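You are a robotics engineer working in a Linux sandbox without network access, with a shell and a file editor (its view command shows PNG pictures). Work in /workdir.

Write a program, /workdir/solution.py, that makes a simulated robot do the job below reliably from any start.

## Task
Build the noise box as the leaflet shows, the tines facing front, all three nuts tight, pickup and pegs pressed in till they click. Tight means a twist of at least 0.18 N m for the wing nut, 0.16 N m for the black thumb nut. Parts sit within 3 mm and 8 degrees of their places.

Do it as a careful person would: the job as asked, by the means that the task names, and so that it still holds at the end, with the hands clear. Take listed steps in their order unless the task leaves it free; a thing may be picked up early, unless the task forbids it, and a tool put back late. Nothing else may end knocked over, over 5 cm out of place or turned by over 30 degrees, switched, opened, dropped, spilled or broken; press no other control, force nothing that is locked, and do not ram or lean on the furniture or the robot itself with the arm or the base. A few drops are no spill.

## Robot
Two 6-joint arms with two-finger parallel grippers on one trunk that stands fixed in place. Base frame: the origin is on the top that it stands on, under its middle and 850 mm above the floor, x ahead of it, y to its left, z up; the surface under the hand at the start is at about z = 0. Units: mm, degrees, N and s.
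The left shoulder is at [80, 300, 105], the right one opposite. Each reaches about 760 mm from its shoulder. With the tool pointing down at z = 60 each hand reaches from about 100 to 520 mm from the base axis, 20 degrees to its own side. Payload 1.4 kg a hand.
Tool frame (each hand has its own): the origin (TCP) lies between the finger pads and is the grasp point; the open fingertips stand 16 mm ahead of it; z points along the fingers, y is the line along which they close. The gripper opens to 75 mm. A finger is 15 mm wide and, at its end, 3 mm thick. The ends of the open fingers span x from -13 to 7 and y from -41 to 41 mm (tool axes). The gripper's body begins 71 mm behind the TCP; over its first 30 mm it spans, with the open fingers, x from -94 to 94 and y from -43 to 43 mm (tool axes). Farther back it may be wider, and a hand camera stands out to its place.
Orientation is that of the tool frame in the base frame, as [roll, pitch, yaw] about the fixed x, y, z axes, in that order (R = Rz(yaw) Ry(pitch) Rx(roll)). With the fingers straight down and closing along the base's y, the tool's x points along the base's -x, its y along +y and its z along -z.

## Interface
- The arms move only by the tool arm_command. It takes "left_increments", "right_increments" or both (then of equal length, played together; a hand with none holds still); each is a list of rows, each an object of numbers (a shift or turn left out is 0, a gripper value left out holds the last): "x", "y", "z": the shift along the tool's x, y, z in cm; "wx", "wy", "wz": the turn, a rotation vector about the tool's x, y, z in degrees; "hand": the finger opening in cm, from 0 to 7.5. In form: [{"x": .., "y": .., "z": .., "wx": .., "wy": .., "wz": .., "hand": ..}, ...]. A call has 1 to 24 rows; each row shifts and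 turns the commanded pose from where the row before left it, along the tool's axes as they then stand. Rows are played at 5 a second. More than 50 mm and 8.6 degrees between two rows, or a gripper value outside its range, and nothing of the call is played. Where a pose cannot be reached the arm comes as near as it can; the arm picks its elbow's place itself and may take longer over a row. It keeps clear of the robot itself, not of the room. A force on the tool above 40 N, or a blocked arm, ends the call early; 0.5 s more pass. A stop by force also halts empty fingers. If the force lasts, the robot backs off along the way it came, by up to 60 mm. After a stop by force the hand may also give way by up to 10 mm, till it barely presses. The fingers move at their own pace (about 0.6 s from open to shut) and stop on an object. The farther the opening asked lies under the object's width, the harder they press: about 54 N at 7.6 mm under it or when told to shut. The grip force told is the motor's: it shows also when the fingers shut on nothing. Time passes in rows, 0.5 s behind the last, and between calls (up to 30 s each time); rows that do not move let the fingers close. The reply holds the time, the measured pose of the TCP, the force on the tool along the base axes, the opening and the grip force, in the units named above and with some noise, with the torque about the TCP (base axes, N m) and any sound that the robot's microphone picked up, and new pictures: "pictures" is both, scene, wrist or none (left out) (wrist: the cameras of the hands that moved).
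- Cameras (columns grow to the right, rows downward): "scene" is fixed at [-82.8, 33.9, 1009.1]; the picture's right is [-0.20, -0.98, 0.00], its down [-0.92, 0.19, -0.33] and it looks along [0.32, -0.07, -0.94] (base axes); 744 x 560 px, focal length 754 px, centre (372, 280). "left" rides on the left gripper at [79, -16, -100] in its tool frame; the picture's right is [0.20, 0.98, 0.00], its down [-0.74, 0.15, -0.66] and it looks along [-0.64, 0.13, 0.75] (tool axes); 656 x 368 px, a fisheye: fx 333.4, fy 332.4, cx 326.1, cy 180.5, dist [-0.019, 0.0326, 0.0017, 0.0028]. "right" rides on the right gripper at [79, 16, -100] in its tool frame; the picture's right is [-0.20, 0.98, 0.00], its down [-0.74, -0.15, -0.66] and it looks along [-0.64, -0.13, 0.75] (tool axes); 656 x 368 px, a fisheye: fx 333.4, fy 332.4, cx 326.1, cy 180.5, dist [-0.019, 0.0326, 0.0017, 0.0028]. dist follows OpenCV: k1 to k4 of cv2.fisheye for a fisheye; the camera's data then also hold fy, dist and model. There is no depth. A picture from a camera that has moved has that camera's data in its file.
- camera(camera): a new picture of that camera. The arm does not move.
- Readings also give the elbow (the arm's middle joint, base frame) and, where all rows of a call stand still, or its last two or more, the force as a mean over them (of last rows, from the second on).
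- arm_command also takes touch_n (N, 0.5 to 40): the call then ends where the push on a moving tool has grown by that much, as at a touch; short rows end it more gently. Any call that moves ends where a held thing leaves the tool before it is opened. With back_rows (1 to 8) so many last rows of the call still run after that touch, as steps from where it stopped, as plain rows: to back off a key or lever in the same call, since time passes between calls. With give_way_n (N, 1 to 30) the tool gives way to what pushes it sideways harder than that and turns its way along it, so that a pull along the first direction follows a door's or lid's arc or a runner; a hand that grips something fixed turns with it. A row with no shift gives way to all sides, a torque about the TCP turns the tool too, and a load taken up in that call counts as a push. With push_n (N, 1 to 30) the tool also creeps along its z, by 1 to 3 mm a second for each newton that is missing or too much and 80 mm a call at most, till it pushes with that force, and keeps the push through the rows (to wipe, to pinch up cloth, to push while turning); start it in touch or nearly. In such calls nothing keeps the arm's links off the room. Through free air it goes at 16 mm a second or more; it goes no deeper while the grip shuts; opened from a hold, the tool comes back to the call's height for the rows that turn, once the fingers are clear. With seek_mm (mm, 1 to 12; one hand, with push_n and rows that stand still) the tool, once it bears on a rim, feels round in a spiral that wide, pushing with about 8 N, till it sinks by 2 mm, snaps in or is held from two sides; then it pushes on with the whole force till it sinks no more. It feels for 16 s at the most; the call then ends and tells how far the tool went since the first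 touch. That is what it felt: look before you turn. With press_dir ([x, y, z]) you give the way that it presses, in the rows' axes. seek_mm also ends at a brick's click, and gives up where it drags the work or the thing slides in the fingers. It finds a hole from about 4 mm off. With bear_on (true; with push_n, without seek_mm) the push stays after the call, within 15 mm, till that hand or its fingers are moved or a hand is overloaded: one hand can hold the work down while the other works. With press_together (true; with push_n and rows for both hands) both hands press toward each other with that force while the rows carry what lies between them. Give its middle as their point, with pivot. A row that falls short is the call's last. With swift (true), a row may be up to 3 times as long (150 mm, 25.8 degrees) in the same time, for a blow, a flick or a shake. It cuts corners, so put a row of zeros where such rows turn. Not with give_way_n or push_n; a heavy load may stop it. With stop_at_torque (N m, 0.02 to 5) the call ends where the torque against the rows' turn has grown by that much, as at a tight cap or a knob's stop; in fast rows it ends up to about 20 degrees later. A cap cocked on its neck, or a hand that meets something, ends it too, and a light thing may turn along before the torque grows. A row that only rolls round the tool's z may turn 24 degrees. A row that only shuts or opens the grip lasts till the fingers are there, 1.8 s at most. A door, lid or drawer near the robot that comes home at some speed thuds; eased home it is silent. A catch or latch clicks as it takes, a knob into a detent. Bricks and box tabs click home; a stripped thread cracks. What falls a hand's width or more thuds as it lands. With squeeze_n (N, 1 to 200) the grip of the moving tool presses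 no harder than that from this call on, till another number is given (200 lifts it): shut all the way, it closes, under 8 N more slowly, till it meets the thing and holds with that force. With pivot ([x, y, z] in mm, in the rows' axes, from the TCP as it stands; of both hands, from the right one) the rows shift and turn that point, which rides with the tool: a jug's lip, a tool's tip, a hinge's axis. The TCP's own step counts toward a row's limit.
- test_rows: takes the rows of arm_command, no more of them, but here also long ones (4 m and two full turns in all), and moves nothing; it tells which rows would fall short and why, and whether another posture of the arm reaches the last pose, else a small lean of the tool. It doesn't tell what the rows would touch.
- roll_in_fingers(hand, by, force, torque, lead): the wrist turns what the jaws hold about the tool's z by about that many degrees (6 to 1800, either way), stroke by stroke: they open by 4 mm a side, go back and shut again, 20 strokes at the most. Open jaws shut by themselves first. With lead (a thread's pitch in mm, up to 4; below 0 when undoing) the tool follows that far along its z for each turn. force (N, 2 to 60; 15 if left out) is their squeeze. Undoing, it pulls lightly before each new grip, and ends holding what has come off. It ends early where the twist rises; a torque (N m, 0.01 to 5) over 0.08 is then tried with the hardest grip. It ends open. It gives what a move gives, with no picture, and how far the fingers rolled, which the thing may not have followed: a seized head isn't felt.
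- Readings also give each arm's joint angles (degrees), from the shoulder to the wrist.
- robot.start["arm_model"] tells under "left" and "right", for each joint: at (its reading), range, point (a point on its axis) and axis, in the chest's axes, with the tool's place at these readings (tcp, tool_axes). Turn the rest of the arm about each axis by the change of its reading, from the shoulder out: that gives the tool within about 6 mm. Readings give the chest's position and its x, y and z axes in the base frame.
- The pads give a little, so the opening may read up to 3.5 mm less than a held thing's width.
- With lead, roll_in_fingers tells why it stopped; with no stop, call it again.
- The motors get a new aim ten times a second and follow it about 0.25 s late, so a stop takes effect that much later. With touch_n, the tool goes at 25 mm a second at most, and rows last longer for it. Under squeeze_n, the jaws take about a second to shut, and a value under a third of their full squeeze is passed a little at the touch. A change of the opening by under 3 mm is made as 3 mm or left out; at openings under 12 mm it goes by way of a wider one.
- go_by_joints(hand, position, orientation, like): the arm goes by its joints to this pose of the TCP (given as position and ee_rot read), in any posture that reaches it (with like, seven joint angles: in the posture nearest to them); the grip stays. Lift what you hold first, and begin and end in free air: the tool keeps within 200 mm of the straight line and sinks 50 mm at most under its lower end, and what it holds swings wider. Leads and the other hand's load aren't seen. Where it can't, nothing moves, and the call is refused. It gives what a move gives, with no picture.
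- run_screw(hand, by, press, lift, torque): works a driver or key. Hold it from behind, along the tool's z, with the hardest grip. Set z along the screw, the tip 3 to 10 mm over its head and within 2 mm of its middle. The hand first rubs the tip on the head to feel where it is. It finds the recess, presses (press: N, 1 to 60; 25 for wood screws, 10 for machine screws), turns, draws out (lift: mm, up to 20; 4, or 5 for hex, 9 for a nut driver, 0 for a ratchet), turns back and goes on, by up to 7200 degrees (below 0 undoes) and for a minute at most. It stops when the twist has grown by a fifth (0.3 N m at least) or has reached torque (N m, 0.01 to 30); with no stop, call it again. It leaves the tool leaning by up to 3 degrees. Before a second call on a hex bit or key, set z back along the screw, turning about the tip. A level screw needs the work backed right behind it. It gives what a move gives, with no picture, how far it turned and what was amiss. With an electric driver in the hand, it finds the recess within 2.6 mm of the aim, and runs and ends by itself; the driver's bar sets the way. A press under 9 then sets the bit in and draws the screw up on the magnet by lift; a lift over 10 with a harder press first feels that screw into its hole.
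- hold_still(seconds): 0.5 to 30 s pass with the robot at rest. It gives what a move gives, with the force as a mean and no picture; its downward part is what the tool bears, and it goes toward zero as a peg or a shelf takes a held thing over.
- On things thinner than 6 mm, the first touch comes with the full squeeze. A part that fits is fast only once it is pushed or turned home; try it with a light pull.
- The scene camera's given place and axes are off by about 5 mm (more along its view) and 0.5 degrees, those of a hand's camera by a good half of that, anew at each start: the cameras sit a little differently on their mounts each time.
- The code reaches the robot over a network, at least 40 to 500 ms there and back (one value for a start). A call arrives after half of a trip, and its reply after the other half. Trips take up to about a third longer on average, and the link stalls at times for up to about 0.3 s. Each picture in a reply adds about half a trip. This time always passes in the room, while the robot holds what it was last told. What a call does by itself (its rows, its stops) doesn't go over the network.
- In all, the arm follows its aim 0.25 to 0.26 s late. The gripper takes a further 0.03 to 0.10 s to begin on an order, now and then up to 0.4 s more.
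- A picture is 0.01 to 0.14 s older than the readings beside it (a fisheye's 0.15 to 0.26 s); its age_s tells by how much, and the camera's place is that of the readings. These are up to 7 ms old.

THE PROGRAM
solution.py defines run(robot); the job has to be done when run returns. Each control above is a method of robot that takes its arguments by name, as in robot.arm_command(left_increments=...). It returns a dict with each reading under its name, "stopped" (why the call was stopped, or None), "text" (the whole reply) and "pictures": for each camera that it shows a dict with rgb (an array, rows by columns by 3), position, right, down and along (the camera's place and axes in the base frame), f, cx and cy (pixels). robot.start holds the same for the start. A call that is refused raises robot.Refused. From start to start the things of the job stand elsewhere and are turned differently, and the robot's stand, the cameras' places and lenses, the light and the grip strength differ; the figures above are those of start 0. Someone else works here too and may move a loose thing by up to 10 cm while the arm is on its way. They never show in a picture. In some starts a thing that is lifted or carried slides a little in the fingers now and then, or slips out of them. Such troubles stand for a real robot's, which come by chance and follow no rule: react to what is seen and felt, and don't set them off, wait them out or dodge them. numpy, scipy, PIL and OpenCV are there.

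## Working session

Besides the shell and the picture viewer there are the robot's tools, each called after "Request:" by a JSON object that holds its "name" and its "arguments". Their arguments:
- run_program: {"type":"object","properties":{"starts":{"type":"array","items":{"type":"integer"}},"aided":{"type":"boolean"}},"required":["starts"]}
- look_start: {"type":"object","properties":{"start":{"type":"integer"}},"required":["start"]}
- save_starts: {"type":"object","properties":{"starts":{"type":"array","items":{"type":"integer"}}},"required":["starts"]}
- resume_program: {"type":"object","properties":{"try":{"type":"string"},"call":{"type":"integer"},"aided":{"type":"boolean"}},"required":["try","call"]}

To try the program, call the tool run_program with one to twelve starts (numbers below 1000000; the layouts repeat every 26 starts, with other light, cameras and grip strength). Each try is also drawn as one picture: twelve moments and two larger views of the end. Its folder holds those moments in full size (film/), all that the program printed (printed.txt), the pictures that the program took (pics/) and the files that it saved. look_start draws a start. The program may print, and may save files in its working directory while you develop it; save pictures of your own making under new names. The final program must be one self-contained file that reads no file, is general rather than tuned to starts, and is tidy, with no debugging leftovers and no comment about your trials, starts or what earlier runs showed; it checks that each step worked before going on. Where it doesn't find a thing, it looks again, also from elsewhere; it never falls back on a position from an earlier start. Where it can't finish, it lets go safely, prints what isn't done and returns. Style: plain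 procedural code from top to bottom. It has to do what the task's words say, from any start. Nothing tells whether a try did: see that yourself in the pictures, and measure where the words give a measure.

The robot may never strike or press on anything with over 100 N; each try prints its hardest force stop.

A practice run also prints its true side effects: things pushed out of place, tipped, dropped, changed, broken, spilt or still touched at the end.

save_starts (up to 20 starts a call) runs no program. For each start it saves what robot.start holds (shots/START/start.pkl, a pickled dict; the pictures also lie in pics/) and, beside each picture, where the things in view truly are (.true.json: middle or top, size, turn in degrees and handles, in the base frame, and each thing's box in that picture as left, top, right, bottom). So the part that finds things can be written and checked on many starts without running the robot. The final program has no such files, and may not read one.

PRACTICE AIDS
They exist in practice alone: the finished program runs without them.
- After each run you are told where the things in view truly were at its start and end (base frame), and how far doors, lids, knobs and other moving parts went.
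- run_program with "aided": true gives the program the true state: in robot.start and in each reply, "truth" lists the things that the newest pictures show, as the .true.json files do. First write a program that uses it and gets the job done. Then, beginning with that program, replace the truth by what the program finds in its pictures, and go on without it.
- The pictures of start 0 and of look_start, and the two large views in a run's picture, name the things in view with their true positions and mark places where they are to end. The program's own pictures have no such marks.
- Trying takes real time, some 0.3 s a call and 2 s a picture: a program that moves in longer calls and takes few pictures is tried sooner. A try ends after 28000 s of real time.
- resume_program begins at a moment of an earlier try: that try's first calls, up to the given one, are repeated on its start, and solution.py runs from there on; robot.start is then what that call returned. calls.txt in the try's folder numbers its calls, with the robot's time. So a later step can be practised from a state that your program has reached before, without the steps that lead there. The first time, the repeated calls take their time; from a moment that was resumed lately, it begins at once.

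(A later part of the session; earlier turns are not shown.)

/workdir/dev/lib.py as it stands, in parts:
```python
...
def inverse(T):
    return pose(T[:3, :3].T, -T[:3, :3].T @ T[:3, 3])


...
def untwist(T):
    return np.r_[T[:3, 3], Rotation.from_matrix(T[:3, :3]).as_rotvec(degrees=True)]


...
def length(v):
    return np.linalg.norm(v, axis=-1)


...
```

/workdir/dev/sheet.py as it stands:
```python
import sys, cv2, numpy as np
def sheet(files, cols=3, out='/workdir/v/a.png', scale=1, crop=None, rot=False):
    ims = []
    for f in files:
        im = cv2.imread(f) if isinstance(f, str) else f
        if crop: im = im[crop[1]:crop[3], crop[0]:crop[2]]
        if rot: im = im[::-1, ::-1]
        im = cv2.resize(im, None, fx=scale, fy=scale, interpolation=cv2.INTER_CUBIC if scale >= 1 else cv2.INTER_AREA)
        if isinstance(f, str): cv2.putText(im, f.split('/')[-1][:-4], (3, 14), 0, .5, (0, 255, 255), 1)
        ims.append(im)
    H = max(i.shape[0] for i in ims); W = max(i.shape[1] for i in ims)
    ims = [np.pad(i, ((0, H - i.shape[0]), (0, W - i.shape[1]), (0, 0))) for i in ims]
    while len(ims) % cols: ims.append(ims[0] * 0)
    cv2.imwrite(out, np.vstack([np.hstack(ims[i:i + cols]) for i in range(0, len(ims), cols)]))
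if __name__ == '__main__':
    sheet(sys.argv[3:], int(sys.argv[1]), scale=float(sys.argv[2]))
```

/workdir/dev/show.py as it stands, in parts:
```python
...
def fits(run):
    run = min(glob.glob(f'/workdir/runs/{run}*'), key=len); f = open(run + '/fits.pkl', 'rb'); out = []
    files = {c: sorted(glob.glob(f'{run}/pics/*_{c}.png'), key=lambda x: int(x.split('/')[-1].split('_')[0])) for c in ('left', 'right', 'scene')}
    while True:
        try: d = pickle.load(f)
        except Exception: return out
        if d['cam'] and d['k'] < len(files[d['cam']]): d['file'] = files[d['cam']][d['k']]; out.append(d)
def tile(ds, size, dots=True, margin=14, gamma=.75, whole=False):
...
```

```bash
cd /workdir; cat dev/dbg.py dev/exp12.py dev/exp10.py; cat dev/lg.sh; cat dev/show.py; ls runs | tail -14; ls runs/028_start73 | head -30
```

```text
"""wraps lib functions for logging"""
from tru import *
from rec import Rec
import sys, time, traceback
LOG = {}
def log(*a):
    print(f"[{LOG['R'].n} {session['reply']['time_s']:.0f}s]", *a, file=LOG['f']); LOG['f'].flush()
def wrap_fn(name, after):
    f = getattr(lib, name)
    def g(*a, **k):
        n = LOG['R'].n; r = f(*a, **k); after(r, LOG['R'].n - n, *a, **k); return r
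    setattr(lib, name, g)
def fmt(v): return '[' + ' '.join(f'{x:.1f}' for x in np.ravel(v)) + ']'
def hook(robot):
    R = Rec(robot); LOG.update(R=R, f=open('log.txt', 'w'), fits=open('fits.pkl', 'wb'), last=None, quiet=False)
    def a_fit(r, n, picture, shape, X, doubt, blockers=(), reaches=None):
        name = next((k for k, s in SHAPES.items() if s is shape), 'fingers'); h = picture['camera']
        r['count'] = int(r['edge'].get('found', np.zeros(1)).sum()); r['merit'] = lib.merit(picture, name, r) if name in PAINTS else 0
        LOG['last'] = (r, untwist(inverse(X) @ r['pose'])); r['start'] = X; LOG['both'] = LOG.get('both', [])[-1:] + [LOG['last']]
        if LOG['quiet'] and r['merit'] < 1.2: return
        pickle.dump(dict(name=name, n=R.n, cam=h, pose=r['pose'], start=X, share=r['share'], merit=r['merit'], pixels=r['edge']['pixels'].astype(np.float32), found=r['edge'].get('found'), k=LOG.get('k' + str(h), 0), quiet=LOG['quiet'],
                         C=camera_pose(picture), seat=camera_seat(h) if h in SIDE else None, opening=arms[h]['opening'] if h in SIDE else None, held=bool(h in SIDE and arms[h]['load']), layout=None if LOG['quiet'] else layout()), LOG['fits']); LOG['fits'].flush()
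    wrap_fn('fit', a_fit)
    f0 = lib.sight
    def sight_(*a):
        LOG['quiet'] = True; r = f0(*a); LOG['quiet'] = False; LOG['last'] = None; return r
    lib.sight = sight_
    n0 = lib.notice
    def notice_(p):
        old = dict(things); n0(p)
        log('  notice', '; '.join(f"{k} {fmt(T[:3, 3])}" + (f" moved {length(T[:3, 3] - old[k][:3, 3]):.0f}" if k in old else ' new') for k, T in things.items() if k not in racked and (k not in old or length(T[:3, 3] - old[k][:3, 3]) > 6)))
    lib.notice = notice_
    def a_snap(r, n, cam): LOG['k' + cam] = LOG.get('k' + cam, 0) + 1; LOG['last'] = None
    wrap_fn('snap', a_snap)
    def q(F): return f"{F['share']:.2f}/{F['merit']:.2f} {F['count']}"
    def a_see(r, n, picture, name, *a, **k):
        if LOG['last']: F, d = LOG['last']; log('  see', name, r, q(F), fmt(d))
        LOG['last'] = None
    wrap_fn('see', a_see)
    def a_load(r, n, picture, *a, **k):
        hand = picture['camera']; L = arms[hand]['load']; X = lib.load_in_box(hand); (F, d), (G, e) = LOG['both'][-2:]
        took = r and np.allclose(L['pose'], camera_seat(hand) @ G['pose'])
        log('  load', r, q(F), fmt(d), f"SLID {q(G)} {fmt(untwist(inverse(F['start']) @ G['pose']))}" if took or not r else '', 'rel', fmt(untwist(inverse(shift(*SEATS[L['name']]) @ pose(rz(L['turn']))) @ X)), 'open', arms[hand]['opening'], 'F', fmt(session['reply'][hand + '_wrist_force']))
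    wrap_fn('see_load', a_load)
    def a_mounted(r, n, picture, name, *a, **k):
        F, d = LOG['last']; log('  mounted', name, r, q(F), 'z', f'{mounted[name][2, 3] - SEATS[name][2]:.1f} yaw {yaw_of(mounted[name]):.0f}')
    wrap_fn('see_mounted', a_mounted)
    wrap_fn('turn_nut', lambda r, n, hand, name: log(' turned', hand, f'{r[0]:.0f}', r[1], n, 'Tz', session['reply'][hand + '_wrist_torque'][2], 'box', fmt(belief['mean'][SLOT['box']])))
    wrap_fn('settle', lambda r, n, hand, T, tol, point=(0, 0, 0), *a, **k: log(' settle', r, n, fmt(miss(hand, T, point))))
    def a_bear(r, n, hand, T, point, force): log(' bear', force, r, fmt(miss(hand, T, point)), 'F', fmt(session['reply'][hand + '_wrist_force']))
    wrap_fn('bear_down', a_bear)
    wrap_fn('feel_height', lambda r, n, hand, h: log(' felt', fmt(lib.off_seat(hand))))
    wrap_fn('plan_turn', lambda r, n, hand: log(' turn', r))
    wrap_fn('dip', lambda r, n, hand, d: log(' dip', f'{d:.1f}', r))
    wrap_fn('glide', lambda r, n, hand, T, *a, **k: log(' glide', r, fmt(miss(hand, T, (0, 0, 0)))))
    wrap_fn('travel', lambda r, n, hand, q, *a, **k: log(' travel', hand, r, fmt(true_tool(hand)[:3, 3])))
    wrap_fn('plan_grip', lambda r, n, name, *a, **k: log('PLAN', name, r and (r['hand'], 'tilt %.0f' % np.degrees(np.arcsin(-r['grip'][2, 0])))))
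    nd = lib.need
    def need_(done, c):
        if not done: log('TROUBLE', c)
        nd(done, c)
    lib.need = need_
    def a_note(r, n, reply):
        for l in reply.get('text', '').split('\n'):
            if 'heard' in l: log('SOUND', l, 'F', fmt(reply['left_wrist_force']), fmt(reply['right_wrist_force']))
        if reply.get('stopped'): log('STOP', reply['stopped'][:90])
    wrap_fn('note', a_note)
    return R


def truth_now(robot):
    return robot.camera(camera='scene').get('truth')
def save(tag=''):
    pickle.dump((belief, arms, things, mounted, {k: v for k, v in session.items() if k not in ('robot', 'reply')}, racked, clicked, lost, fallen), open(f'state{LOG["R"].n + LOG.get("base", 0)}.pkl', 'wb')); log('STATE', LOG['R'].n + LOG.get('base', 0), tag)
def restore(R, run, n):
    import glob
    S = pickle.load(open(glob.glob(f'/workdir/runs/{run}*/state{n}.pkl')[0], 'rb'))
    for d, s in zip((belief, arms, things, mounted, session), S): d.update(s)
    racked.intersection_update(S[5]); clicked.update(S[6] if len(S) > 6 else ()); lost.update(S[7] if len(S) > 7 else {}); fallen.update(S[8] if len(S) > 8 else ()); session.update(robot=R, reply=dict(R.start, time_s=R.start.get('time_s', 0))); LOG['base'] = n
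from dbg import *
import builtins
def run(robot):
    R = hook(robot); lib.ATTEMPTS = 4
    a0 = lib.attempt
    def attempt_(name):
        if name != 'survey': save('before ' + name)
        return a0(name)
    lib.attempt = attempt_
    try: lib.run(R)
    except Exception: traceback.print_exc(file=sys.stdout)
    print('calls', R.n, 'time', session['reply']['time_s'])
from dbg import *
def run(robot):
    R = hook(robot); lib.ATTEMPTS = 3; begin(R); lib.survey()
    names = list(SEATS)
    for name in names[4:5] + names[10:]:
        save('before ' + name)
        if not lib.attempt(name): print('GAVE UP', name, R.n); break
    for h in SIDE: lib.park(h)
    for t in truth_now(R):
        if 'peg' in t['name'] or 'pickup' in t['name']: print(t['name'][:7], t['foot_top_z'][0], t['tilt'], end='; ')
#!/bin/bash
# lg.sh run from to [all]
awk -v a=$2 -v b=$3 '{n=substr($1,2)+0} n>=a && n<=b' /workdir/runs/$1/log.txt | if [ -z "$4" ]; then grep -v "see box True\|notice $"; else cat; fi | sed 's/  */ /g; s/ [0-9]*s\]/]/; s/ open [0-9.]* F/ F/; s/True/T/; s/-0\.0/0/g; s/\b0\.0\b/0/g' | cut -c1-150
"""show.py run cols size  n[:name] ...  -> crops of the fits made after call n"""
import sys, pickle, glob, cv2, numpy as np
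from sheet import sheet
def fits(run):
    run = min(glob.glob(f'/workdir/runs/{run}*'), key=len); f = open(run + '/fits.pkl', 'rb'); out = []
    files = {c: sorted(glob.glob(f'{run}/pics/*_{c}.png'), key=lambda x: int(x.split('/')[-1].split('_')[0])) for c in ('left', 'right', 'scene')}
    while True:
        try: d = pickle.load(f)
        except Exception: return out
        if d['cam'] and d['k'] < len(files[d['cam']]): d['file'] = files[d['cam']][d['k']]; out.append(d)
def tile(ds, size, dots=True, margin=14, gamma=.75, whole=False):
    im = cv2.imread(ds[0]['file']); im = (255 * (im / 255.) ** gamma).astype(np.uint8); uv = ds[-1]['pixels']
    if whole or not len(uv): k = size / im.shape[1]; o = np.zeros(2); out = (size, int(im.shape[0] * k))
    else: c = (uv.min(0) + uv.max(0)) / 2; r = int(np.ptp(uv, axis=0).max() / 2 + margin); o = np.round(c - r); k = size / (2 * r); out = (size, size)
    im = cv2.warpAffine(im, np.array([[k, 0, (0.5 - o[0]) * k - .5], [0, k, (0.5 - o[1]) * k - .5]]), out, flags=cv2.INTER_CUBIC)
    for d in ds if dots else []:
        for u, r in zip(d['pixels'], d['found'] if d['found'] is not None else np.zeros(len(d['pixels']))):
            cv2.circle(im, tuple(np.round(((u - o + .5) * k - .5) * 8).astype(int).tolist()), 8, (0, 255, 0) if r else (0, 0, 255), -1, cv2.LINE_AA, 3)
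    cv2.putText(im, f"{ds[-1]['n']} {ds[-1]['name']} {ds[-1]['share']:.2f}", (3, 14), 0, .45, (0, 255, 255), 1); return im
if __name__ == '__main__':
    F = fits(sys.argv[1]); ims = []
    for a in sys.argv[4:]:
        whole, dots = 'w' in a, 'r' not in a; n = int(a.strip('wrq')); ds = [d for d in F if d['n'] == n and (d['quiet'] == ('q' in a))]
        if ds: ims.append(tile(ds, int(sys.argv[3]), dots, whole=whole))
        else: print('no fit at', n)
    sheet(ims, int(sys.argv[2]))
027_start75
027_start76
028_start16
028_start27
028_start29
028_start33
028_start34
028_start38
028_start40
028_start54
028_start65
028_start67
028_start73
028_start75
calls.txt
film
film.png
fits.pkl
log.txt
pics
printed.txt
rec.pkl
solution.py
state257.pkl
state32.pkl
state443.pkl
state476.pkl
state505.pkl
state536.pkl
state569.pkl
state600.pkl
state61.pkl
state768.pkl
state802.pkl
state832.pkl
state861.pkl
state91.pkl
```

```bash
cd /workdir; bash dev/lg.sh 028_start73 860 900 | cut -c1-220
```

```text
[861] mounted green peg T 0.89/1.85 72 z -0.1 yaw -29
[861] STATE 861 before blue peg
[861] PLAN blue peg ('left', 'tilt 16')
[864] travel left T [241.6 214.8 169.2]
[865] see blue peg T 0.73/1.53 60 [1.2 1.7 0.5 1.5 -0.8 0]
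[867] see blue peg T 0.71/1.52 82 [1.2 1.6 0.2 1.1 -0.8 0]
[867] settle T 0 [-2.5 -1.2 -1.7 -0.3 0 -0.2]
[868] glide T [-1.4 0 -0.9 -0.1 0.4 -0.1]
[869] see blue peg T 0.78/1.59 105 [1.6 2.5 -0.3 1.2 -0.7 0]
[871] settle T 2 [-0.2 0.3 -0.5 -0.4 -0.9 0.2]
[872] see blue peg T 0.73/1.55 98 [0.6 2.2 0 1.1 -0.3 0]
[874] load T 0.73/1.44 77 [0 1.7 0.1 0.9 -0.2 0] rel [-247.6 22.5 -24.4 4.7 -1.1 4.8] F [-0.8 -0.1 0.3]
[875] glide T [2.0 -0.7 0.9 -0.2 -0.4 0.1]
[876] load T 0.63/1.25 71 [0 0.2 0 0.1 0 0] rel [-248.9 20.0 -1.5 4.4 -0.8 4.7] F [-0.2 1.3 -1.1]
[876] turn 0
[877] travel left T [249.6 -33.0 159.1]
[878] load T 0.68/1.32 76 [0.3 -0.1 0 0 -0.1 0] rel [0.6 0.2 21.1 -0.6 0.1 -0.4] F [-0.1 0.7 -0.4]
[880] settle T 2 [0.4 -0.2 0 -1.3 -1.4 -0.9]
[881] load T 0.62/1.26 70 [0.1 0 0 0 0 0] rel [1.0 0.2 16.2 -0.9 0.5 0.9] F [-0.1 0 -0.4]
[882] dip 14.2 T
[883] load T 0.70/1.34 78 [-0.1 0.1 0 0.1 0.1 0] rel [0.5 0.1 10.4 -1.2 1.4 0.9] F [-1.3 3.5 4.7]
[884] bear 9 T [0 0.6 -11.1 0.9 0 -0.8] F [0.7 -1.5 5.7]
[885] load T 0.70/1.35 78 [-0.3 -0.1 0 -0.1 0.2 0] rel [0.3 0 11.3 -0.1 -0.8 0.9] F [0.7 -1.5 5.7]
[885] felt [0.4 11.1]
[886] dip -7.9 T
[887] load T 0.70/1.32 78 [0 -0.2 0 -0.1 0 0] rel [1.5 0.4 19.1 0.3 -1.9 0.9] F [0.9 -1.8 -0.1]
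[890] settle T 3 [-0.1 -0.1 1.1 0.5 -0.3 -0.6]
[891] load T 0.68/1.33 76 [-0.1 0.1 0 0 0.1 0] rel [0.7 0.5 14.9 0.1 -1.1 0.6] F [0.6 -0.1 0.3]
[892] dip 12.9 T
[893] load T 0.71/1.34 79 [-0.1 0.1 0 0 0.1 0] rel [0.4 0.5 10.4 -0.2 -0.4 0.5] F [-2.3 3.1 4.5]
[894] bear 9 T [-0.6 0.4 -10.9 0.7 0.1 -0.5] F [-0.1 -0.2 4.0]
[895] load T 0.66/1.31 74 [-0.2 -0.1 0 0 0.1 0] rel [0.2 0.4 11.0 0 -0.7 0.5] F [-0.1 -0.2 4.0]
[895] felt [0.5 11.0]
[896] dip -8.0 T
[897] load T 0.69/1.32 77 [0.1 -0.1 0 0 0 0] rel [1.1 0.6 17.3 0.4 -1.5 0.5] F [-1.0 -0.2 -1.3]
[898] settle T 1 [-0.1 -0.1 -0.4 0.6 0 -0.2]
[899] load T 0.66/1.30 74 [0 0 0 0 0 0] rel [1.0 0.7 16.6 0.4 -1.4 0.2] F [-0.3 0.8 -0.7]
[900] dip 14.6 T
```

```bash
cd /workdir/dev; python3 show.py 028_start73 4 400 865 869 872 874 876 878 881 883
```

```text
(no output)
```

View /workdir/v/a.png

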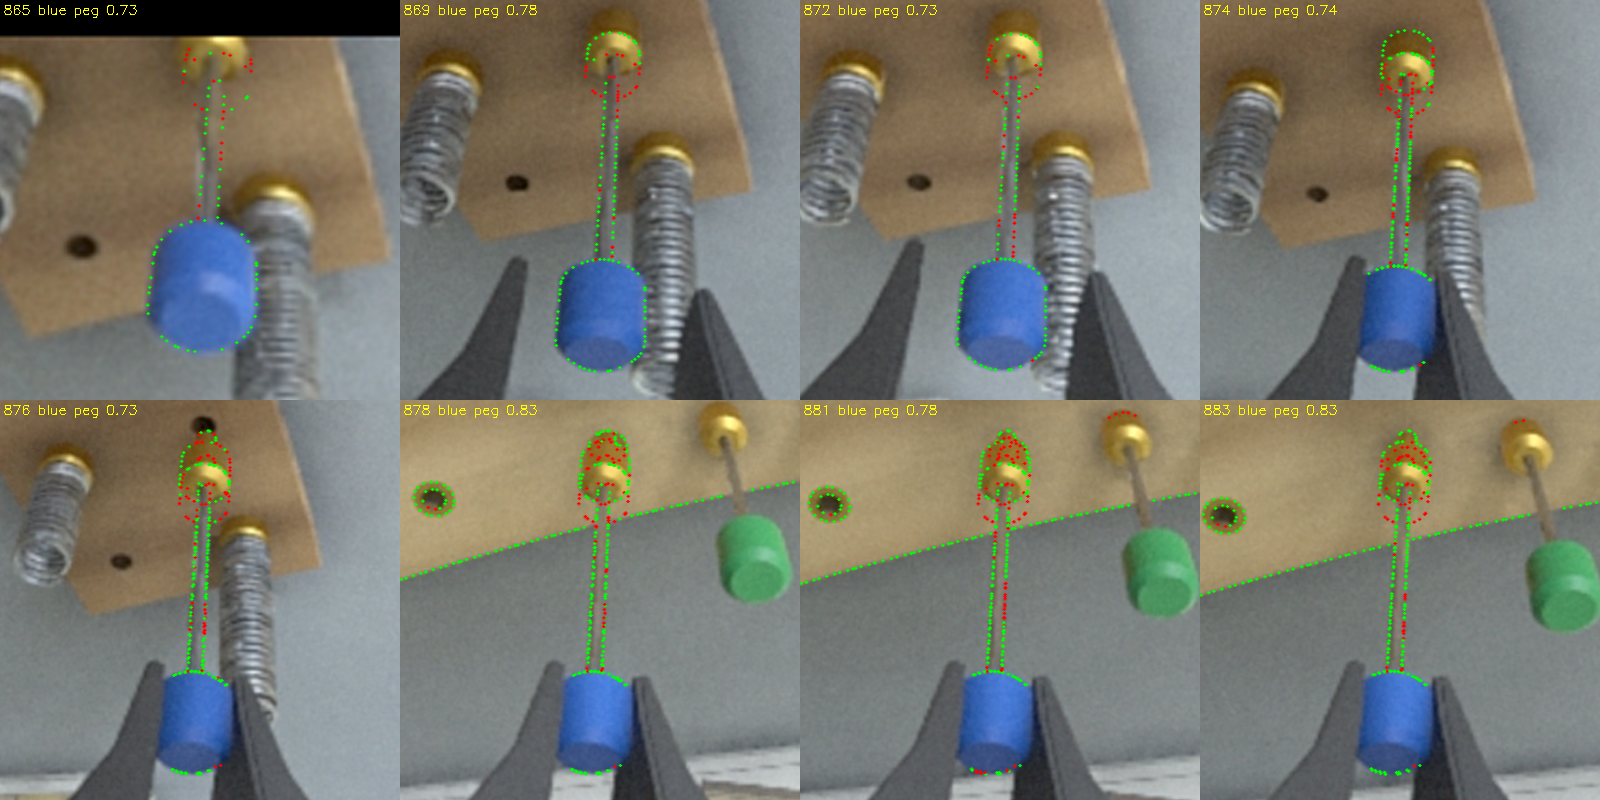

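```bash
cd /workdir/dev; cat > w9.py <<'E'
import sys, glob, pickle, numpy as np
from tru import *
from show import fits
rows = {}
for run in sorted(glob.glob('/workdir/runs/02[78]_start*')):
    F = [d for d in fits(run.split('/')[-1]) if d['held'] and not d['quiet'] and d['name'] not in ('box', 'fingers')]
    for a, b in zip(F, F[1:]):
        if a['n'] == b['n'] and a['name'] == b['name'] and a['k'] == b['k']:
            d = untwist(inverse(a['pose']) @ b['pose'])
            rows.setdefault(a['name'], []).append((b['share'] - a['share'], b['merit'] - a['merit'], length(d[:3]), length(d[3:5]), a['share'], run.split('/')[-1], a['n']))
for k, v in rows.items():
    g = np.array([r[:5] for r in v]); far = (g[:, 2] > 2) | (g[:, 3] > 3)
    print(k, len(v), 'share %.2f %.2f %.2f' % tuple(np.percentile(g[:, 4], (2, 20, 50))), 'far', far.sum(), 'gain>', [(t, int((far & (g[:, 0] > t)).sum())) for t in (0.0, .03, .06, .1, .15)])
    print('    ', [(r[5][2:].replace('_start', ':'), r[6], round(r[0], 2), round(r[1], 2)) for r, f in zip(v, far) if f and r[0] > .06 and not (r[5] in ('028_start73', '028_start29') and 'peg' in k)][:14])
E
python3 w9.py
```

```text
bridge 162 share 0.74 0.79 0.84 far 18 gain> [(0.0, 5), (0.03, 4), (0.06, 2), (0.1, 2), (0.15, 0)]
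     [('8:34', 49, np.float64(0.15), np.float64(0.12)), ('8:34', 52, np.float64(0.15), np.float64(0.13))]
comb 142 share 0.82 0.85 0.90 far 0 gain> [(0.0, 0), (0.03, 0), (0.06, 0), (0.1, 0), (0.15, 0)]
     []
left wing nut 188 share 0.62 0.68 0.73 far 4 gain> [(0.0, 3), (0.03, 0), (0.06, 0), (0.1, 0), (0.15, 0)]
     []
right wing nut 382 share 0.60 0.68 0.74 far 13 gain> [(0.0, 9), (0.03, 4), (0.06, 2), (0.1, 0), (0.15, 0)]
     [('8:38', 315, np.float64(0.08), np.float64(0.13)), ('8:65', 296, np.float64(0.08), np.float64(0.07))]
pickup 170 share 0.79 0.85 0.89 far 20 gain> [(0.0, 3), (0.03, 1), (0.06, 0), (0.1, 0), (0.15, 0)]
     []
black sleeve 212 share 0.50 0.60 0.84 far 58 gain> [(0.0, 39), (0.03, 32), (0.06, 24), (0.1, 9), (0.15, 1)]
     [('7:17', 509, np.float64(0.12), np.float64(0.42)), ('7:17', 511, np.float64(0.07), np.float64(0.1)), ('7:17', 542, np.float64(0.14), np.float64(0.19)), ('7:17', 554, np.float64(0.12), np.float64(0.15)), ('7:17', 600, np.float64(0.06), np.float64(0.06)), ('7:17', 608, np.float64(0.1), np.float64(0.12)), ('7:17', 625, np.float64(0.1), np.float64(0.11)), ('7:17', 633, np.float64(0.07), np.float64(0.1)), ('7:17', 635, np.float64(0.1), np.float64(0.13)), ('7:17', 642, np.float64(0.09), np.float64(0.07)), ('7:17', 650, np.float64(0.07), np.float64(0.08)), ('7:17', 656, np.float64(0.06), np.float64(0.09)), ('7:17', 658, np.float64(0.13), np.float64(0.16)), ('7:17', 660, np.float64(0.07), np.float64(0.12))]
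large bell 154 share 0.72 0.80 0.86 far 2 gain> [(0.0, 1), (0.03, 1), (0.06, 1), (0.1, 1), (0.15, 1)]
     [('8:40', 591, np.float64(0.75), np.float64(1.3))]
white sleeve 142 share 0.61 0.76 0.81 far 63 gain> [(0.0, 33), (0.03, 24), (0.06, 14), (0.1, 8), (0.15, 3)]
     [('7:16', 562, np.float64(0.07), np.float64(0.08)), ('7:16', 574, np.float64(0.16), np.float64(0.16)), ('7:6', 527, np.float64(0.11), np.float64(0.15)), ('7:65', 779, np.float64(0.11), np.float64(0.12)), ('7:76', 533, np.float64(0.06), np.float64(0.04)), ('7:76', 543, np.float64(0.26), np.float64(0.33)), ('8:34', 498, np.float64(0.12), np.float64(0.12)), ('8:38', 572, np.float64(0.18), np.float64(0.18)), ('8:40', 616, np.float64(0.14), np.float64(0.18)), ('8:40', 626, np.float64(0.08), np.float64(0.08)), ('8:40', 628, np.float64(0.06), np.float64(0.07)), ('8:54', 539, np.float64(0.06), np.float64(0.08)), ('8:75', 676, np.float64(0.12), np.float64(0.13)), ('8:75', 678, np.float64(0.09), np.float64(0.12))]
small bell 149 share 0.78 0.84 0.88 far 3 gain> [(0.0, 0), (0.03, 0), (0.06, 0), (0.1, 0), (0.15, 0)]
     []
thumb nut 171 share 0.70 0.84 0.89 far 102 gain> [(0.0, 70), (0.03, 31), (0.06, 9), (0.1, 1), (0.15, 0)]
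     [('7:17', 855, np.float64(0.08), np.float64(0.25)), ('7:63', 626, np.float64(0.1), np.float64(0.19)), ('7:63', 628, np.float64(0.09), np.float64(0.19)), ('7:63', 632, np.float64(0.08), np.float64(0.23)), ('8:65', 750, np.float64(0.07), np.float64(0.13)), ('8:75', 748, np.float64(0.07), np.float64(0.21)), ('8:75', 751, np.float64(0.07), np.float64(0.18)), ('8:75', 757, np.float64(0.07), np.float64(0.22)), ('8:75', 761, np.float64(0.06), np.float64(0.17))]
red peg 234 share 0.48 0.59 0.76 far 118 gain> [(0.0, 75), (0.03, 50), (0.06, 40), (0.1, 27), (0.15, 12)]
     [('7:65', 969, np.float64(0.08), np.float64(0.05)), ('7:65', 971, np.float64(0.14), np.float64(0.19)), ('7:65', 975, np.float64(0.14), np.float64(0.19)), ('7:65', 979, np.float64(0.13), np.float64(0.16)), ('7:65', 981, np.float64(0.43), np.float64(0.73)), ('8:65', 897, np.float64(0.13), np.float64(0.11)), ('8:65', 899, np.float64(0.1), np.float64(0.12)), ('8:65', 902, np.float64(0.1), np.float64(0.13)), ('8:65', 904, np.float64(0.11), np.float64(0.14)), ('8:65', 907, np.float64(0.11), np.float64(0.11)), ('8:65', 909, np.float64(0.25), np.float64(0.29)), ('8:65', 911, np.float64(0.08), np.float64(0.12)), ('8:65', 913, np.float64(0.21), np.float64(0.21)), ('8:65', 915, np.float64(0.08), np.float64(0.07))]
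yellow peg 139 share 0.71 0.78 0.82 far 4 gain> [(0.0, 1), (0.03, 1), (0.06, 1), (0.1, 1), (0.15, 1)]
     [('7:17', 1008, np.float64(0.38), np.float64(0.39))]
green peg 136 share 0.71 0.79 0.85 far 2 gain> [(0.0, 1), (0.03, 1), (0.06, 1), (0.1, 1), (0.15, 1)]
     [('7:67', 884, np.float64(0.2), np.float64(0.71))]
blue peg 270 share 0.57 0.67 0.81 far 90 gain> [(0.0, 85), (0.03, 80), (0.06, 69), (0.1, 39), (0.15, 11)]
     []
short spring 256 share 0.52 0.66 0.71 far 140 gain> [(0.0, 79), (0.03, 64), (0.06, 52), (0.1, 36), (0.15, 21)]
     [('7:56', 861, np.float64(0.08), np.float64(0.06)), ('7:56', 867, np.float64(0.07), np.float64(0.08)), ('7:65', 1121, np.float64(0.12), np.float64(0.13)), ('7:65', 1123, np.float64(0.11), np.float64(0.1)), ('7:72', 908, np.float64(0.07), np.float64(-0.01)), ('7:72', 912, np.float64(0.1), np.float64(0.04)), ('7:72', 920, np.float64(0.19), np.float64(0.11)), ('7:72', 928, np.float64(0.23), np.float64(0.17)), ('7:72', 930, np.float64(0.26), np.float64(0.14)), ('8:16', 925, np.float64(0.15), np.float64(0.12)), ('8:16', 927, np.float64(0.14), np.float64(0.1)), ('8:27', 896, np.float64(0.2), np.float64(0.14)), ('8:27', 899, np.float64(0.22), np.float64(0.17)), ('8:27', 901, np.float64(0.16), np.float64(0.07))]
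long spring 242 share 0.49 0.61 0.70 far 148 gain> [(0.0, 89), (0.03, 73), (0.06, 59), (0.1, 41), (0.15, 22)]
     [('7:16', 944, np.float64(0.18), np.float64(0.18)), ('7:16', 1063, np.float64(0.09), np.float64(0.13)), ('7:16', 1076, np.float64(0.07), np.float64(0.2)), ('7:16', 1112, np.float64(0.16), np.float64(0.11)), ('7:16', 1116, np.float64(0.08), np.float64(0.02)), ('7:16', 1228, np.float64(0.26), np.float64(0.12)), ('7:16', 1237, np.float64(0.33), np.float64(0.2)), ('7:16', 1239, np.float64(0.26), np.float64(0.03)), ('7:17', 1131, np.float64(0.13), np.float64(0.13)), ('7:56', 888, np.float64(0.14), np.float64(0.11)), ('7:56', 908, np.float64(0.07), np.float64(0.02)), ('7:6', 899, np.float64(0.12), np.float64(0.2)), ('7:6', 901, np.float64(0.08), np.float64(-0.0)), ('7:63', 944, np.float64(0.06), np.float64(-0.01))]
```

```bash
cd /workdir/dev; cat > show2.py <<'E'
"""show2.py cols size run:n ... -> the tight and the wide fit of the load side by side"""
import sys
from show import fits, tile
from sheet import sheet
ims = []
for a in sys.argv[3:]:
    run, n = a.split(':'); ds = [d for d in fits(run) if d['n'] == int(n) and d['held'] and not d['quiet'] and d['name'] != 'box']
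    ims += [tile([d], int(sys.argv[2])) for d in ds[:2]]
sheet(ims, int(sys.argv[1]))
E
python3 show2.py 6 300 027_start72:920 028_start27:899 028_start16:925 027_start76:543 028_start38:572 028_start65:909 028_start34:49 027_start6:899 028_start75:751
```

```text
(no output)
```

View /workdir/v/a.png

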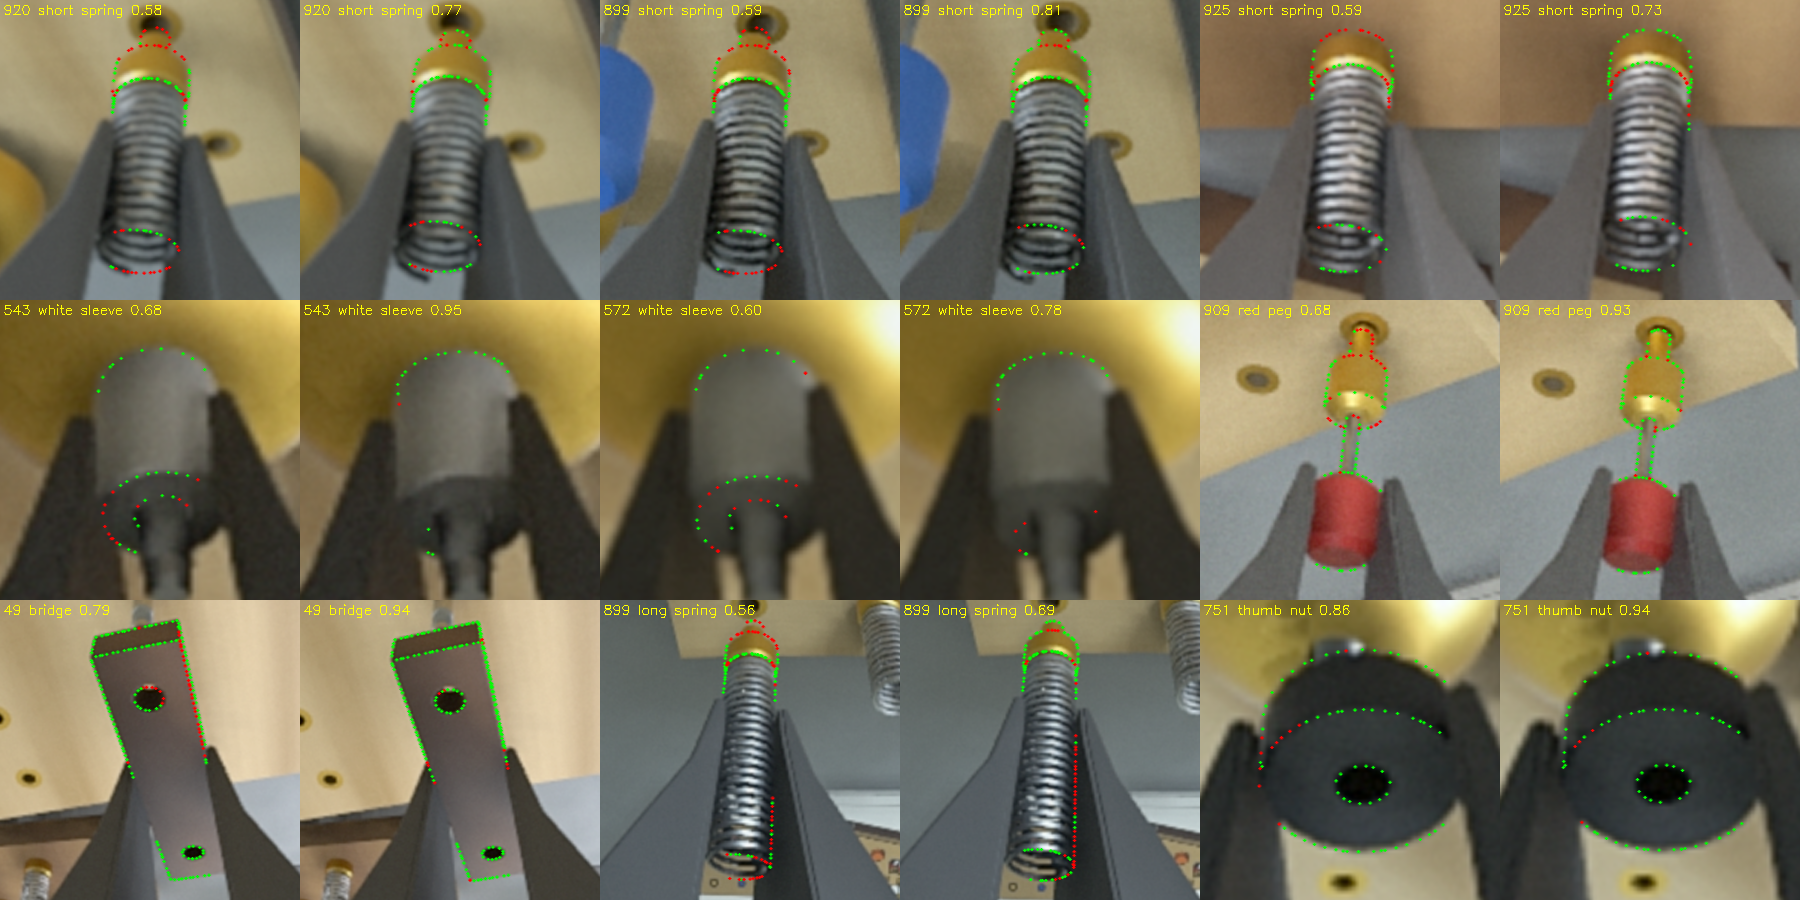

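```bash
cd /workdir/dev; cat > w10.py <<'E'
import sys, glob, pickle, numpy as np, cv2
from tru import *
from show import fits, tile
from sheet import sheet
ims = []
for run, n in (('028_start27', 899), ('027_start72', 920), ('027_start6', 899), ('028_start16', 925), ('027_start56', 888), ('027_start63', 944)):
    d = [d for d in fits(run) if d['n'] == n and d['held'] and not d['quiet'] and d['name'] != 'box'][0]
    uv = d['pixels']; top = uv[uv[:, 1] < uv[:, 1].min() + 60]
    e = dict(d, pixels=top, found=None)
    ims.append(tile([e], 500, False, margin=8))
sheet(ims, 3)
E
python3 w10.py
```

```text
(no output)
```

View /workdir/v/a.png

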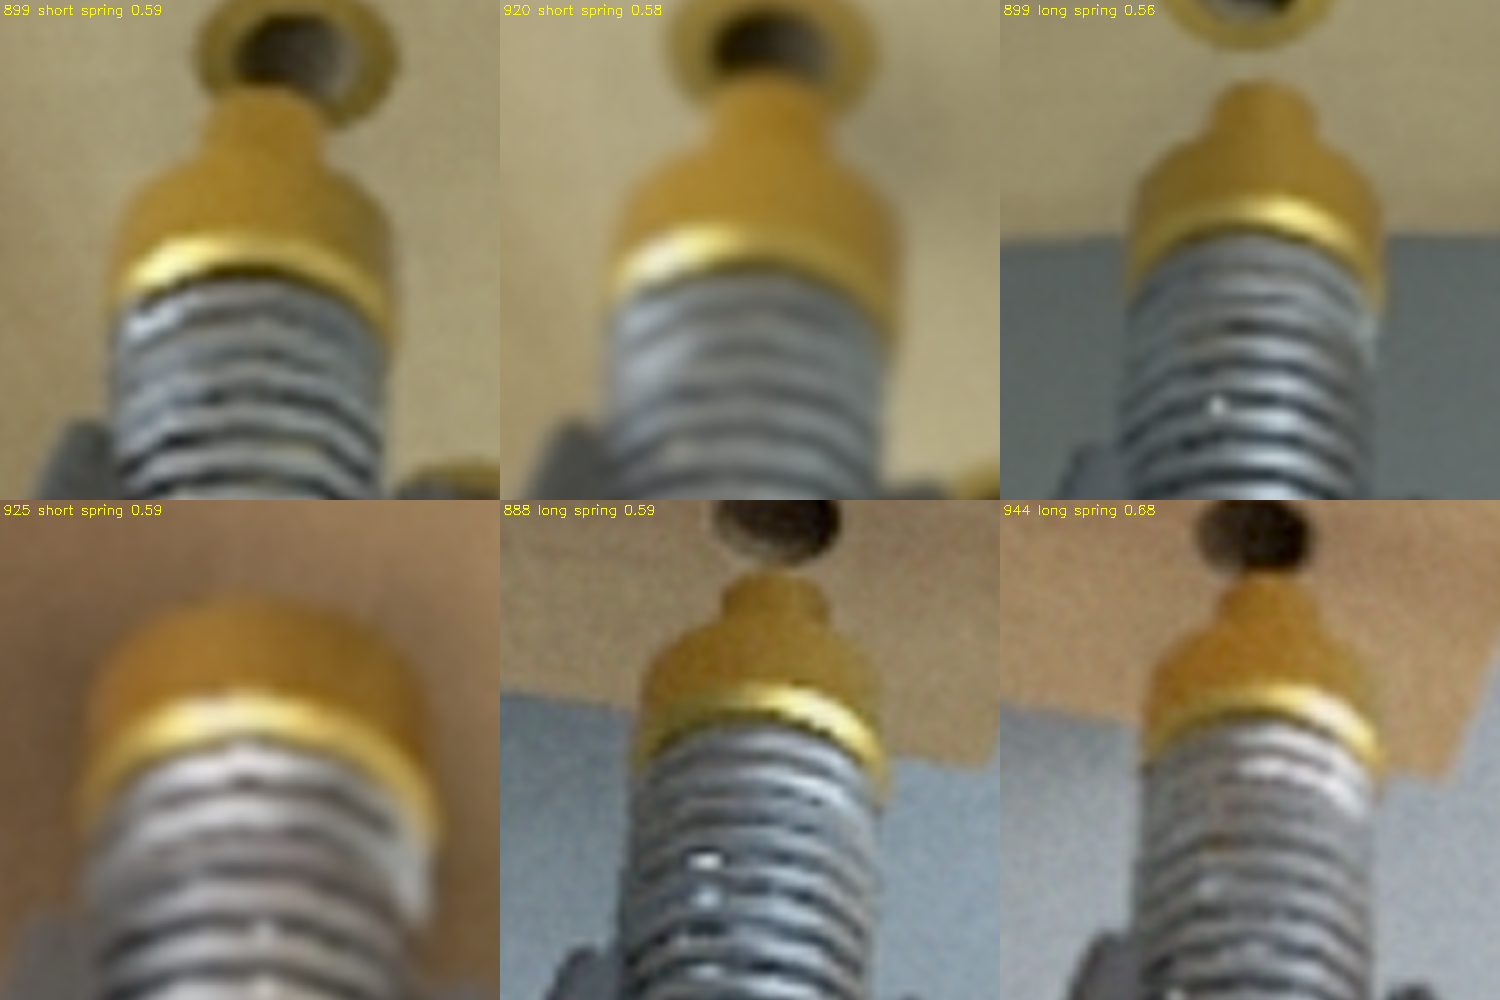

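```bash
cd /workdir; for r in runs/028_*; do grep -H "TROUBLE" $r/log.txt | sed 's/runs\/028_//; s/\/log.txt//' ; done | cut -c1-110
```

```text
start16:[258 627s] TROUBLE the fingers missed the left wing nut
start27:[439 1114s] TROUBLE the pickup is no longer in its place
start29:[498 1253s] TROUBLE the large bell did not get to its place
start29:[844 2049s] TROUBLE the red peg does not go on
start29:[918 2188s] TROUBLE the red peg does not go on
start29:[972 2310s] TROUBLE the red peg does not click
start29:[1000 2371s] TROUBLE the red peg does not click
start33:[749 1748s] TROUBLE the way to the red peg is blocked
start33:[1133 2438s] TROUBLE the short spring does not go on
start33:[1405 2911s] TROUBLE the short spring does not go on
start38:[269 666s] TROUBLE the right wing nut cannot be lifted
start40:[48 97s] TROUBLE the bridge did not get to its place
start40:[443 1057s] TROUBLE the pickup did not get to its place
start40:[481 1130s] TROUBLE the fingers do not get round the pickup
start40:[499 1169s] TROUBLE the pickup is no longer in its place
start40:[941 2113s] TROUBLE the short spring is not seen in the fingers
start40:[944 2115s] TROUBLE the short spring is not seen in the fingers
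start40:[965 2162s] TROUBLE the short spring is no longer in its place
start54:[551 1240s] TROUBLE the white sleeve is not seen in the fingers
start54:[735 1700s] TROUBLE the way to the red peg is blocked
start54:[836 1878s] TROUBLE the blue peg is no longer in its place
start65:[359 732s] TROUBLE the right wing nut does not go on
start65:[422 816s] TROUBLE the right wing nut does not go on
start67:[903 2058s] TROUBLE the way to the green peg is blocked
start73:[947 2075s] TROUBLE the blue peg does not go on
start73:[1030 2214s] TROUBLE the blue peg does not go on
start73:[1130 2390s] TROUBLE the blue peg does not go on
start73:[1218 2533s] TROUBLE the blue peg does not go on
start75:[325 685s] TROUBLE the right wing nut does not go on
start75:[396 776s] TROUBLE the right wing nut does not go on
```

```bash
cd /workdir; bash dev/lg.sh 028_start16 246 266; echo; bash dev/lg.sh 028_start27 428 445; echo; bash dev/lg.sh 028_start33 743 752; echo;  bash dev/lg.sh 028_start40 468 505
```

```text
[247] turned left 179 False 2 Tz 0.04 box [283.0 10.6 0 0 0 0]
[251] mounted left wing nut T 0.45/0.95 19 z 0 yaw -84
[257] settle False 6 [26.8 -18.3 0.3 -3.7 -5.2 0.8]
[258] TROUBLE the fingers missed the left wing nut
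[262] travel left T [275.7 298.1 337.6]
[265] travel left T [247.5 110.4 157.1]

[429] turned right 28 T 7 Tz 0.48 box [250.5 1.9 0 0 0 0.9]
[432] mounted right wing nut T 0.79/1.38 77 z 0 yaw -155
[432] STATE 432 before pickup
[432] PLAN pickup ('right', 'tilt 16')
[436] travel right T [418.4 -163.5 84.4]
[437] see pickup T 0.86/1.65 109 [-0.3 0 0.4 0.1 -0.1 0]
[439] see pickup False 0.15/0.15 21 [-0.1 -0.2 0 0 0 0]
[439] TROUBLE the pickup is no longer in its place
[443] travel right T [287.4 -298.3 355.7]
[443] PLAN pickup ('right', 'tilt 16')
[445] travel right T [421.3 -165.6 85.1]

[743] mounted thumb nut T 0.86/1.25 74 z 0.1 yaw 98
[743] STATE 743 before red peg
[743] PLAN red peg ('left', 'tilt -8')
[744] travel right T [283.6 -297.0 348.1]
[748] travel left T [251.5 273.8 117.9]
[749] see red peg T 0.65/1.06 26 [2.7 2.1 0.2 1.1 -1.6 0]
[749] TROUBLE the way to the red peg is blocked
[752] travel left T [282.3 303.2 339.8]

[468] see pickup T 0.70/0.70 73 [-0.4 0.1 0.6 0 0.1 0]
[474] settle False 6 [0.4 0.9 -5.8 -1.1 -0.1 0]
[475] see pickup T 0.76/0.76 82 [-0.8 -0.3 0.8 0 0 0]
[481] settle False 6 [-0.2 1.3 -5.8 -0.7 0 0.2]
[481] TROUBLE the fingers do not get round the pickup
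[484] travel left T [284.0 297.3 346.3]
[485] PLAN pickup ('left', 'tilt 16')
[487] travel left T [188.3 -15.4 110.0]
[488] see pickup T 0.79/0.79 72 [-1.7 1.1 2.3 0 0 0]
[490] see pickup T 0.68/0.69 66 [-0.6 0.1 0.2 0 0.1 0]
[490] settle T 0 [1.0 0.3 -0.3 0.1 0 -0.2]
[491] glide T [1.6 -1.7 -3.8 -0.1 -0.1 -0.3]
[492] see pickup T 0.72/0.72 62 [-0.1 0.2 0.2 0 0.1 0]
[498] settle False 6 [-0.6 2.9 -6.4 -0.9 0.1 0.2]
[499] see pickup False 0.61/0.61 57 [-1.0 0.3 0.9 0 0 0]
[499] TROUBLE the pickup is no longer in its place
[502] travel left T [282.4 298.9 349.2]
[503] PLAN pickup ('right', 'tilt 24')
```

```bash
cd /workdir; bash dev/lg.sh 028_start40 925 968; echo; bash dev/lg.sh 028_start54 540 556; echo; bash dev/lg.sh 028_start54 730 737; bash dev/lg.sh 028_start54 829 838;  bash dev/lg.sh 028_start67 899 904
```

```text
[927] mounted blue peg T 0.96/1.91 90 z -0.3 yaw -106
[927] STATE 927 before short spring
[927] PLAN short spring ('left', 'tilt 8')
[930] travel left T [242.2 228.2 112.8]
[931] see short spring T 0.64/1.16 65 [-1.3 -0.4 -0.6 -1.1 2.4 0]
[933] see short spring T 0.54/0.91 62 [-2.1 1.1 0 1.9 2.5 0.1]
[933] settle T 0 [-1.7 -0.9 0.4 0.9 0 0]
[934] glide T [-1.2 0 0.7 0.4 0 -0.1]
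[935] see short spring T 0.78/1.42 104 [2.7 1.3 -0.1 1.7 -4.0 0]
[937] load T 0.47/1.05 40 [0.2 0.4 0 0.2 -0.1 0] rel [-266.3 34.9 -24.6 -1.0 0.7 -6.2] F [0.1 0.7 -0.3]
[938] glide T [0.8 -0.1 2.0 -0.1 -0.3 0.1]
[939] load T 0.52/0.99 47 [0.1 0 0 0 0 0] rel [-266.6 33.8 -2.5 -1.3 0.8 -6.3] F [0 0.6 -0.7]
[939] turn 330
[940] travel left T [278.3 -36.2 104.9]
[941] load False 0.43/0.99 39 [0.2 -0.1 0 0 -0.1 0] SLID 0.79/1.31 69 [4.2 0 -3.2 -0.2 -3.2 0] rel [2.6 0.1 22.8 -0.1 -0.4 -0.6] F [-1.9 0 -1.0]
[941] TROUBLE the short spring is not seen in the fingers
[944] load False 0.44/1.00 40 [0.1 0 0 0 -0.1 0] SLID 0.84/1.37 74 [4.2 0 -3.2 -0.2 -3.2 0] rel [2.8 0 22.8 -0.1 -0.4 -0.6] F [-1.2 1.5 -0.6]
[944] TROUBLE the short spring is not seen in the fingers
[946] travel left T [246.9 229.9 80.7]
[949] settle T 3 [-0.1 -0.4 0.2 -0.7 -1.8 0.1]
[950] glide T [-1.4 0 -0.7 0.1 0 0.1]
[953] travel left T [283.1 300.3 347.7]
[954] PLAN short spring ('left', 'tilt 0')
[957] travel left T [244.3 233.1 113.4]
[958] see short spring T 0.52/1.02 49 [-0.2 -0.2 -0.2 0.1 1.2 0]
[960] see short spring T 0.60/1.01 68 [-0.6 1.0 -0.5 0.8 1.3 0]
[960] settle T 0 [-1.0 0.7 -0.3 0.6 -0.2 0.1]
[961] glide T [-0.5 0.9 0.6 0.2 -0.3 0]
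[962] see short spring T 0.62/0.94 83 [-0.7 0.2 -0.4 0.1 0.3 0]
[964] settle T 2 [-0.3 0 -0.2 -0.1 -0.6 -0.5]
[965] see short spring False 0.42/0.96 56 [0.4 0.7 -0.1 0.8 -0.8 0]
[965] TROUBLE the short spring is no longer in its place
[968] travel left T [285.1 302.5 349.1]

[540] glide T [-1.3 -0.6 0.6 -0.1 0.1 0]
[541] load T 0.79/0.98 46 [0.1 0 0 0 -0.1 0] rel [138.9 2.8 -52.6 0.1 -0.2 93.7] F [0.1 -0.7 0.6]
[541] turn 135
[542] travel right T [239.9 -122.2 146.0]
[543] load T 0.84/0.84 49 [0 0 0 0 -0.1 0] rel [-0.6 -0.7 45.5 0.1 0.2 -0.7] F [-0.5 -0.9 -0.2]
[544] settle T 1 [0.8 0.8 -2.3 0.3 -0.6 1.5]
[545] load T 0.79/0.79 46 [0 0 0 0 -0.1 0] rel [-1.2 -0.2 42.9 0.3 -1.5 -1.4] F [-0.1 -0.9 -0.3]
[546] settle T 1 [0.2 0.3 -0.2 0.5 -0.7 1.6]
[547] load T 0.83/0.83 49 [0 0 0 0 -0.1 0] rel [-0.6 -0.2 37.9 0.2 -0.5 -1.6] F [0.1 -0.1 -1.1]
[548] dip 13.9 T
[549] load T 0.81/0.81 48 [0 0 0 0 -0.1 0] rel [0.5 -0.3 23.3 0 2.7 -1.6] F [-0.2 -1.0 1.0]
[550] glide T [-1.7 0.1 -2.4 -0.4 0.1 0.2]
[551] load False 0.51/0.51 18 [-0.1 0 0 0 -0.1 0] SLID 0.00/0.00 0 [0.5 0.2 -6.1 -6.2 23.2 0.1] rel [0.6 -0.5 -0.5 0.3 -0.3 -0.1] F [-0.8 0.6 1.6]
[551] TROUBLE the white sleeve is not seen in the fingers
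[554] glide T [-0.5 -0.4 -2.4 -0.4 0 0]
[555] load T 0.60/0.60 21 [-0.1 0 0 0 -0.1 0] rel [0.5 -0.5 -0.5 0.3 -0.4 0] F [-0.2 -0.6 2.5]

[730] travel right T [277.1 -305.3 339.9]
[734] travel left T [325.0 251.7 118.0]
[735] see red peg T 0.71/1.20 32 [3.3 2.0 0.2 2.1 -3.7 0]
[735] TROUBLE the way to the red peg is blocked
[829] see blue peg T 0.78/1.78 47 [1.1 -0.2 -0.3 -0.2 -0.7 0]
[831] see blue peg T 0.48/1.27 57 [1.4 -1.9 -0.4 -1.3 -0.4 -0.1]
[831] settle T 0 [0.3 1.3 1.8 0.2 -0.1 -0.2]
[832] glide T [1.0 0.4 -0.5 -0.1 -0.1 0.3]
[833] see blue peg T 0.46/1.13 67 [1.1 -1.0 0 -1.1 -0.4 0]
[835] settle T 2 [-0.5 0.4 -0.6 -0.1 0.1 0]
[836] see blue peg False 0.45/1.12 66 [0.7 0.2 0.2 0 -0.2 0]
[836] TROUBLE the blue peg is no longer in its place
[900] see green peg T 0.78/1.65 84 [1.6 -1.0 -0.2 -1.2 -0.8 0]
[901] settle T 1 [0.3 -0.7 0.1 -0.2 0.1 -0.1]
[903] glide False [-0.3 -0.4 -6.2 -0.2 0.1 -0.1]
[903] TROUBLE the way to the green peg is blocked
```

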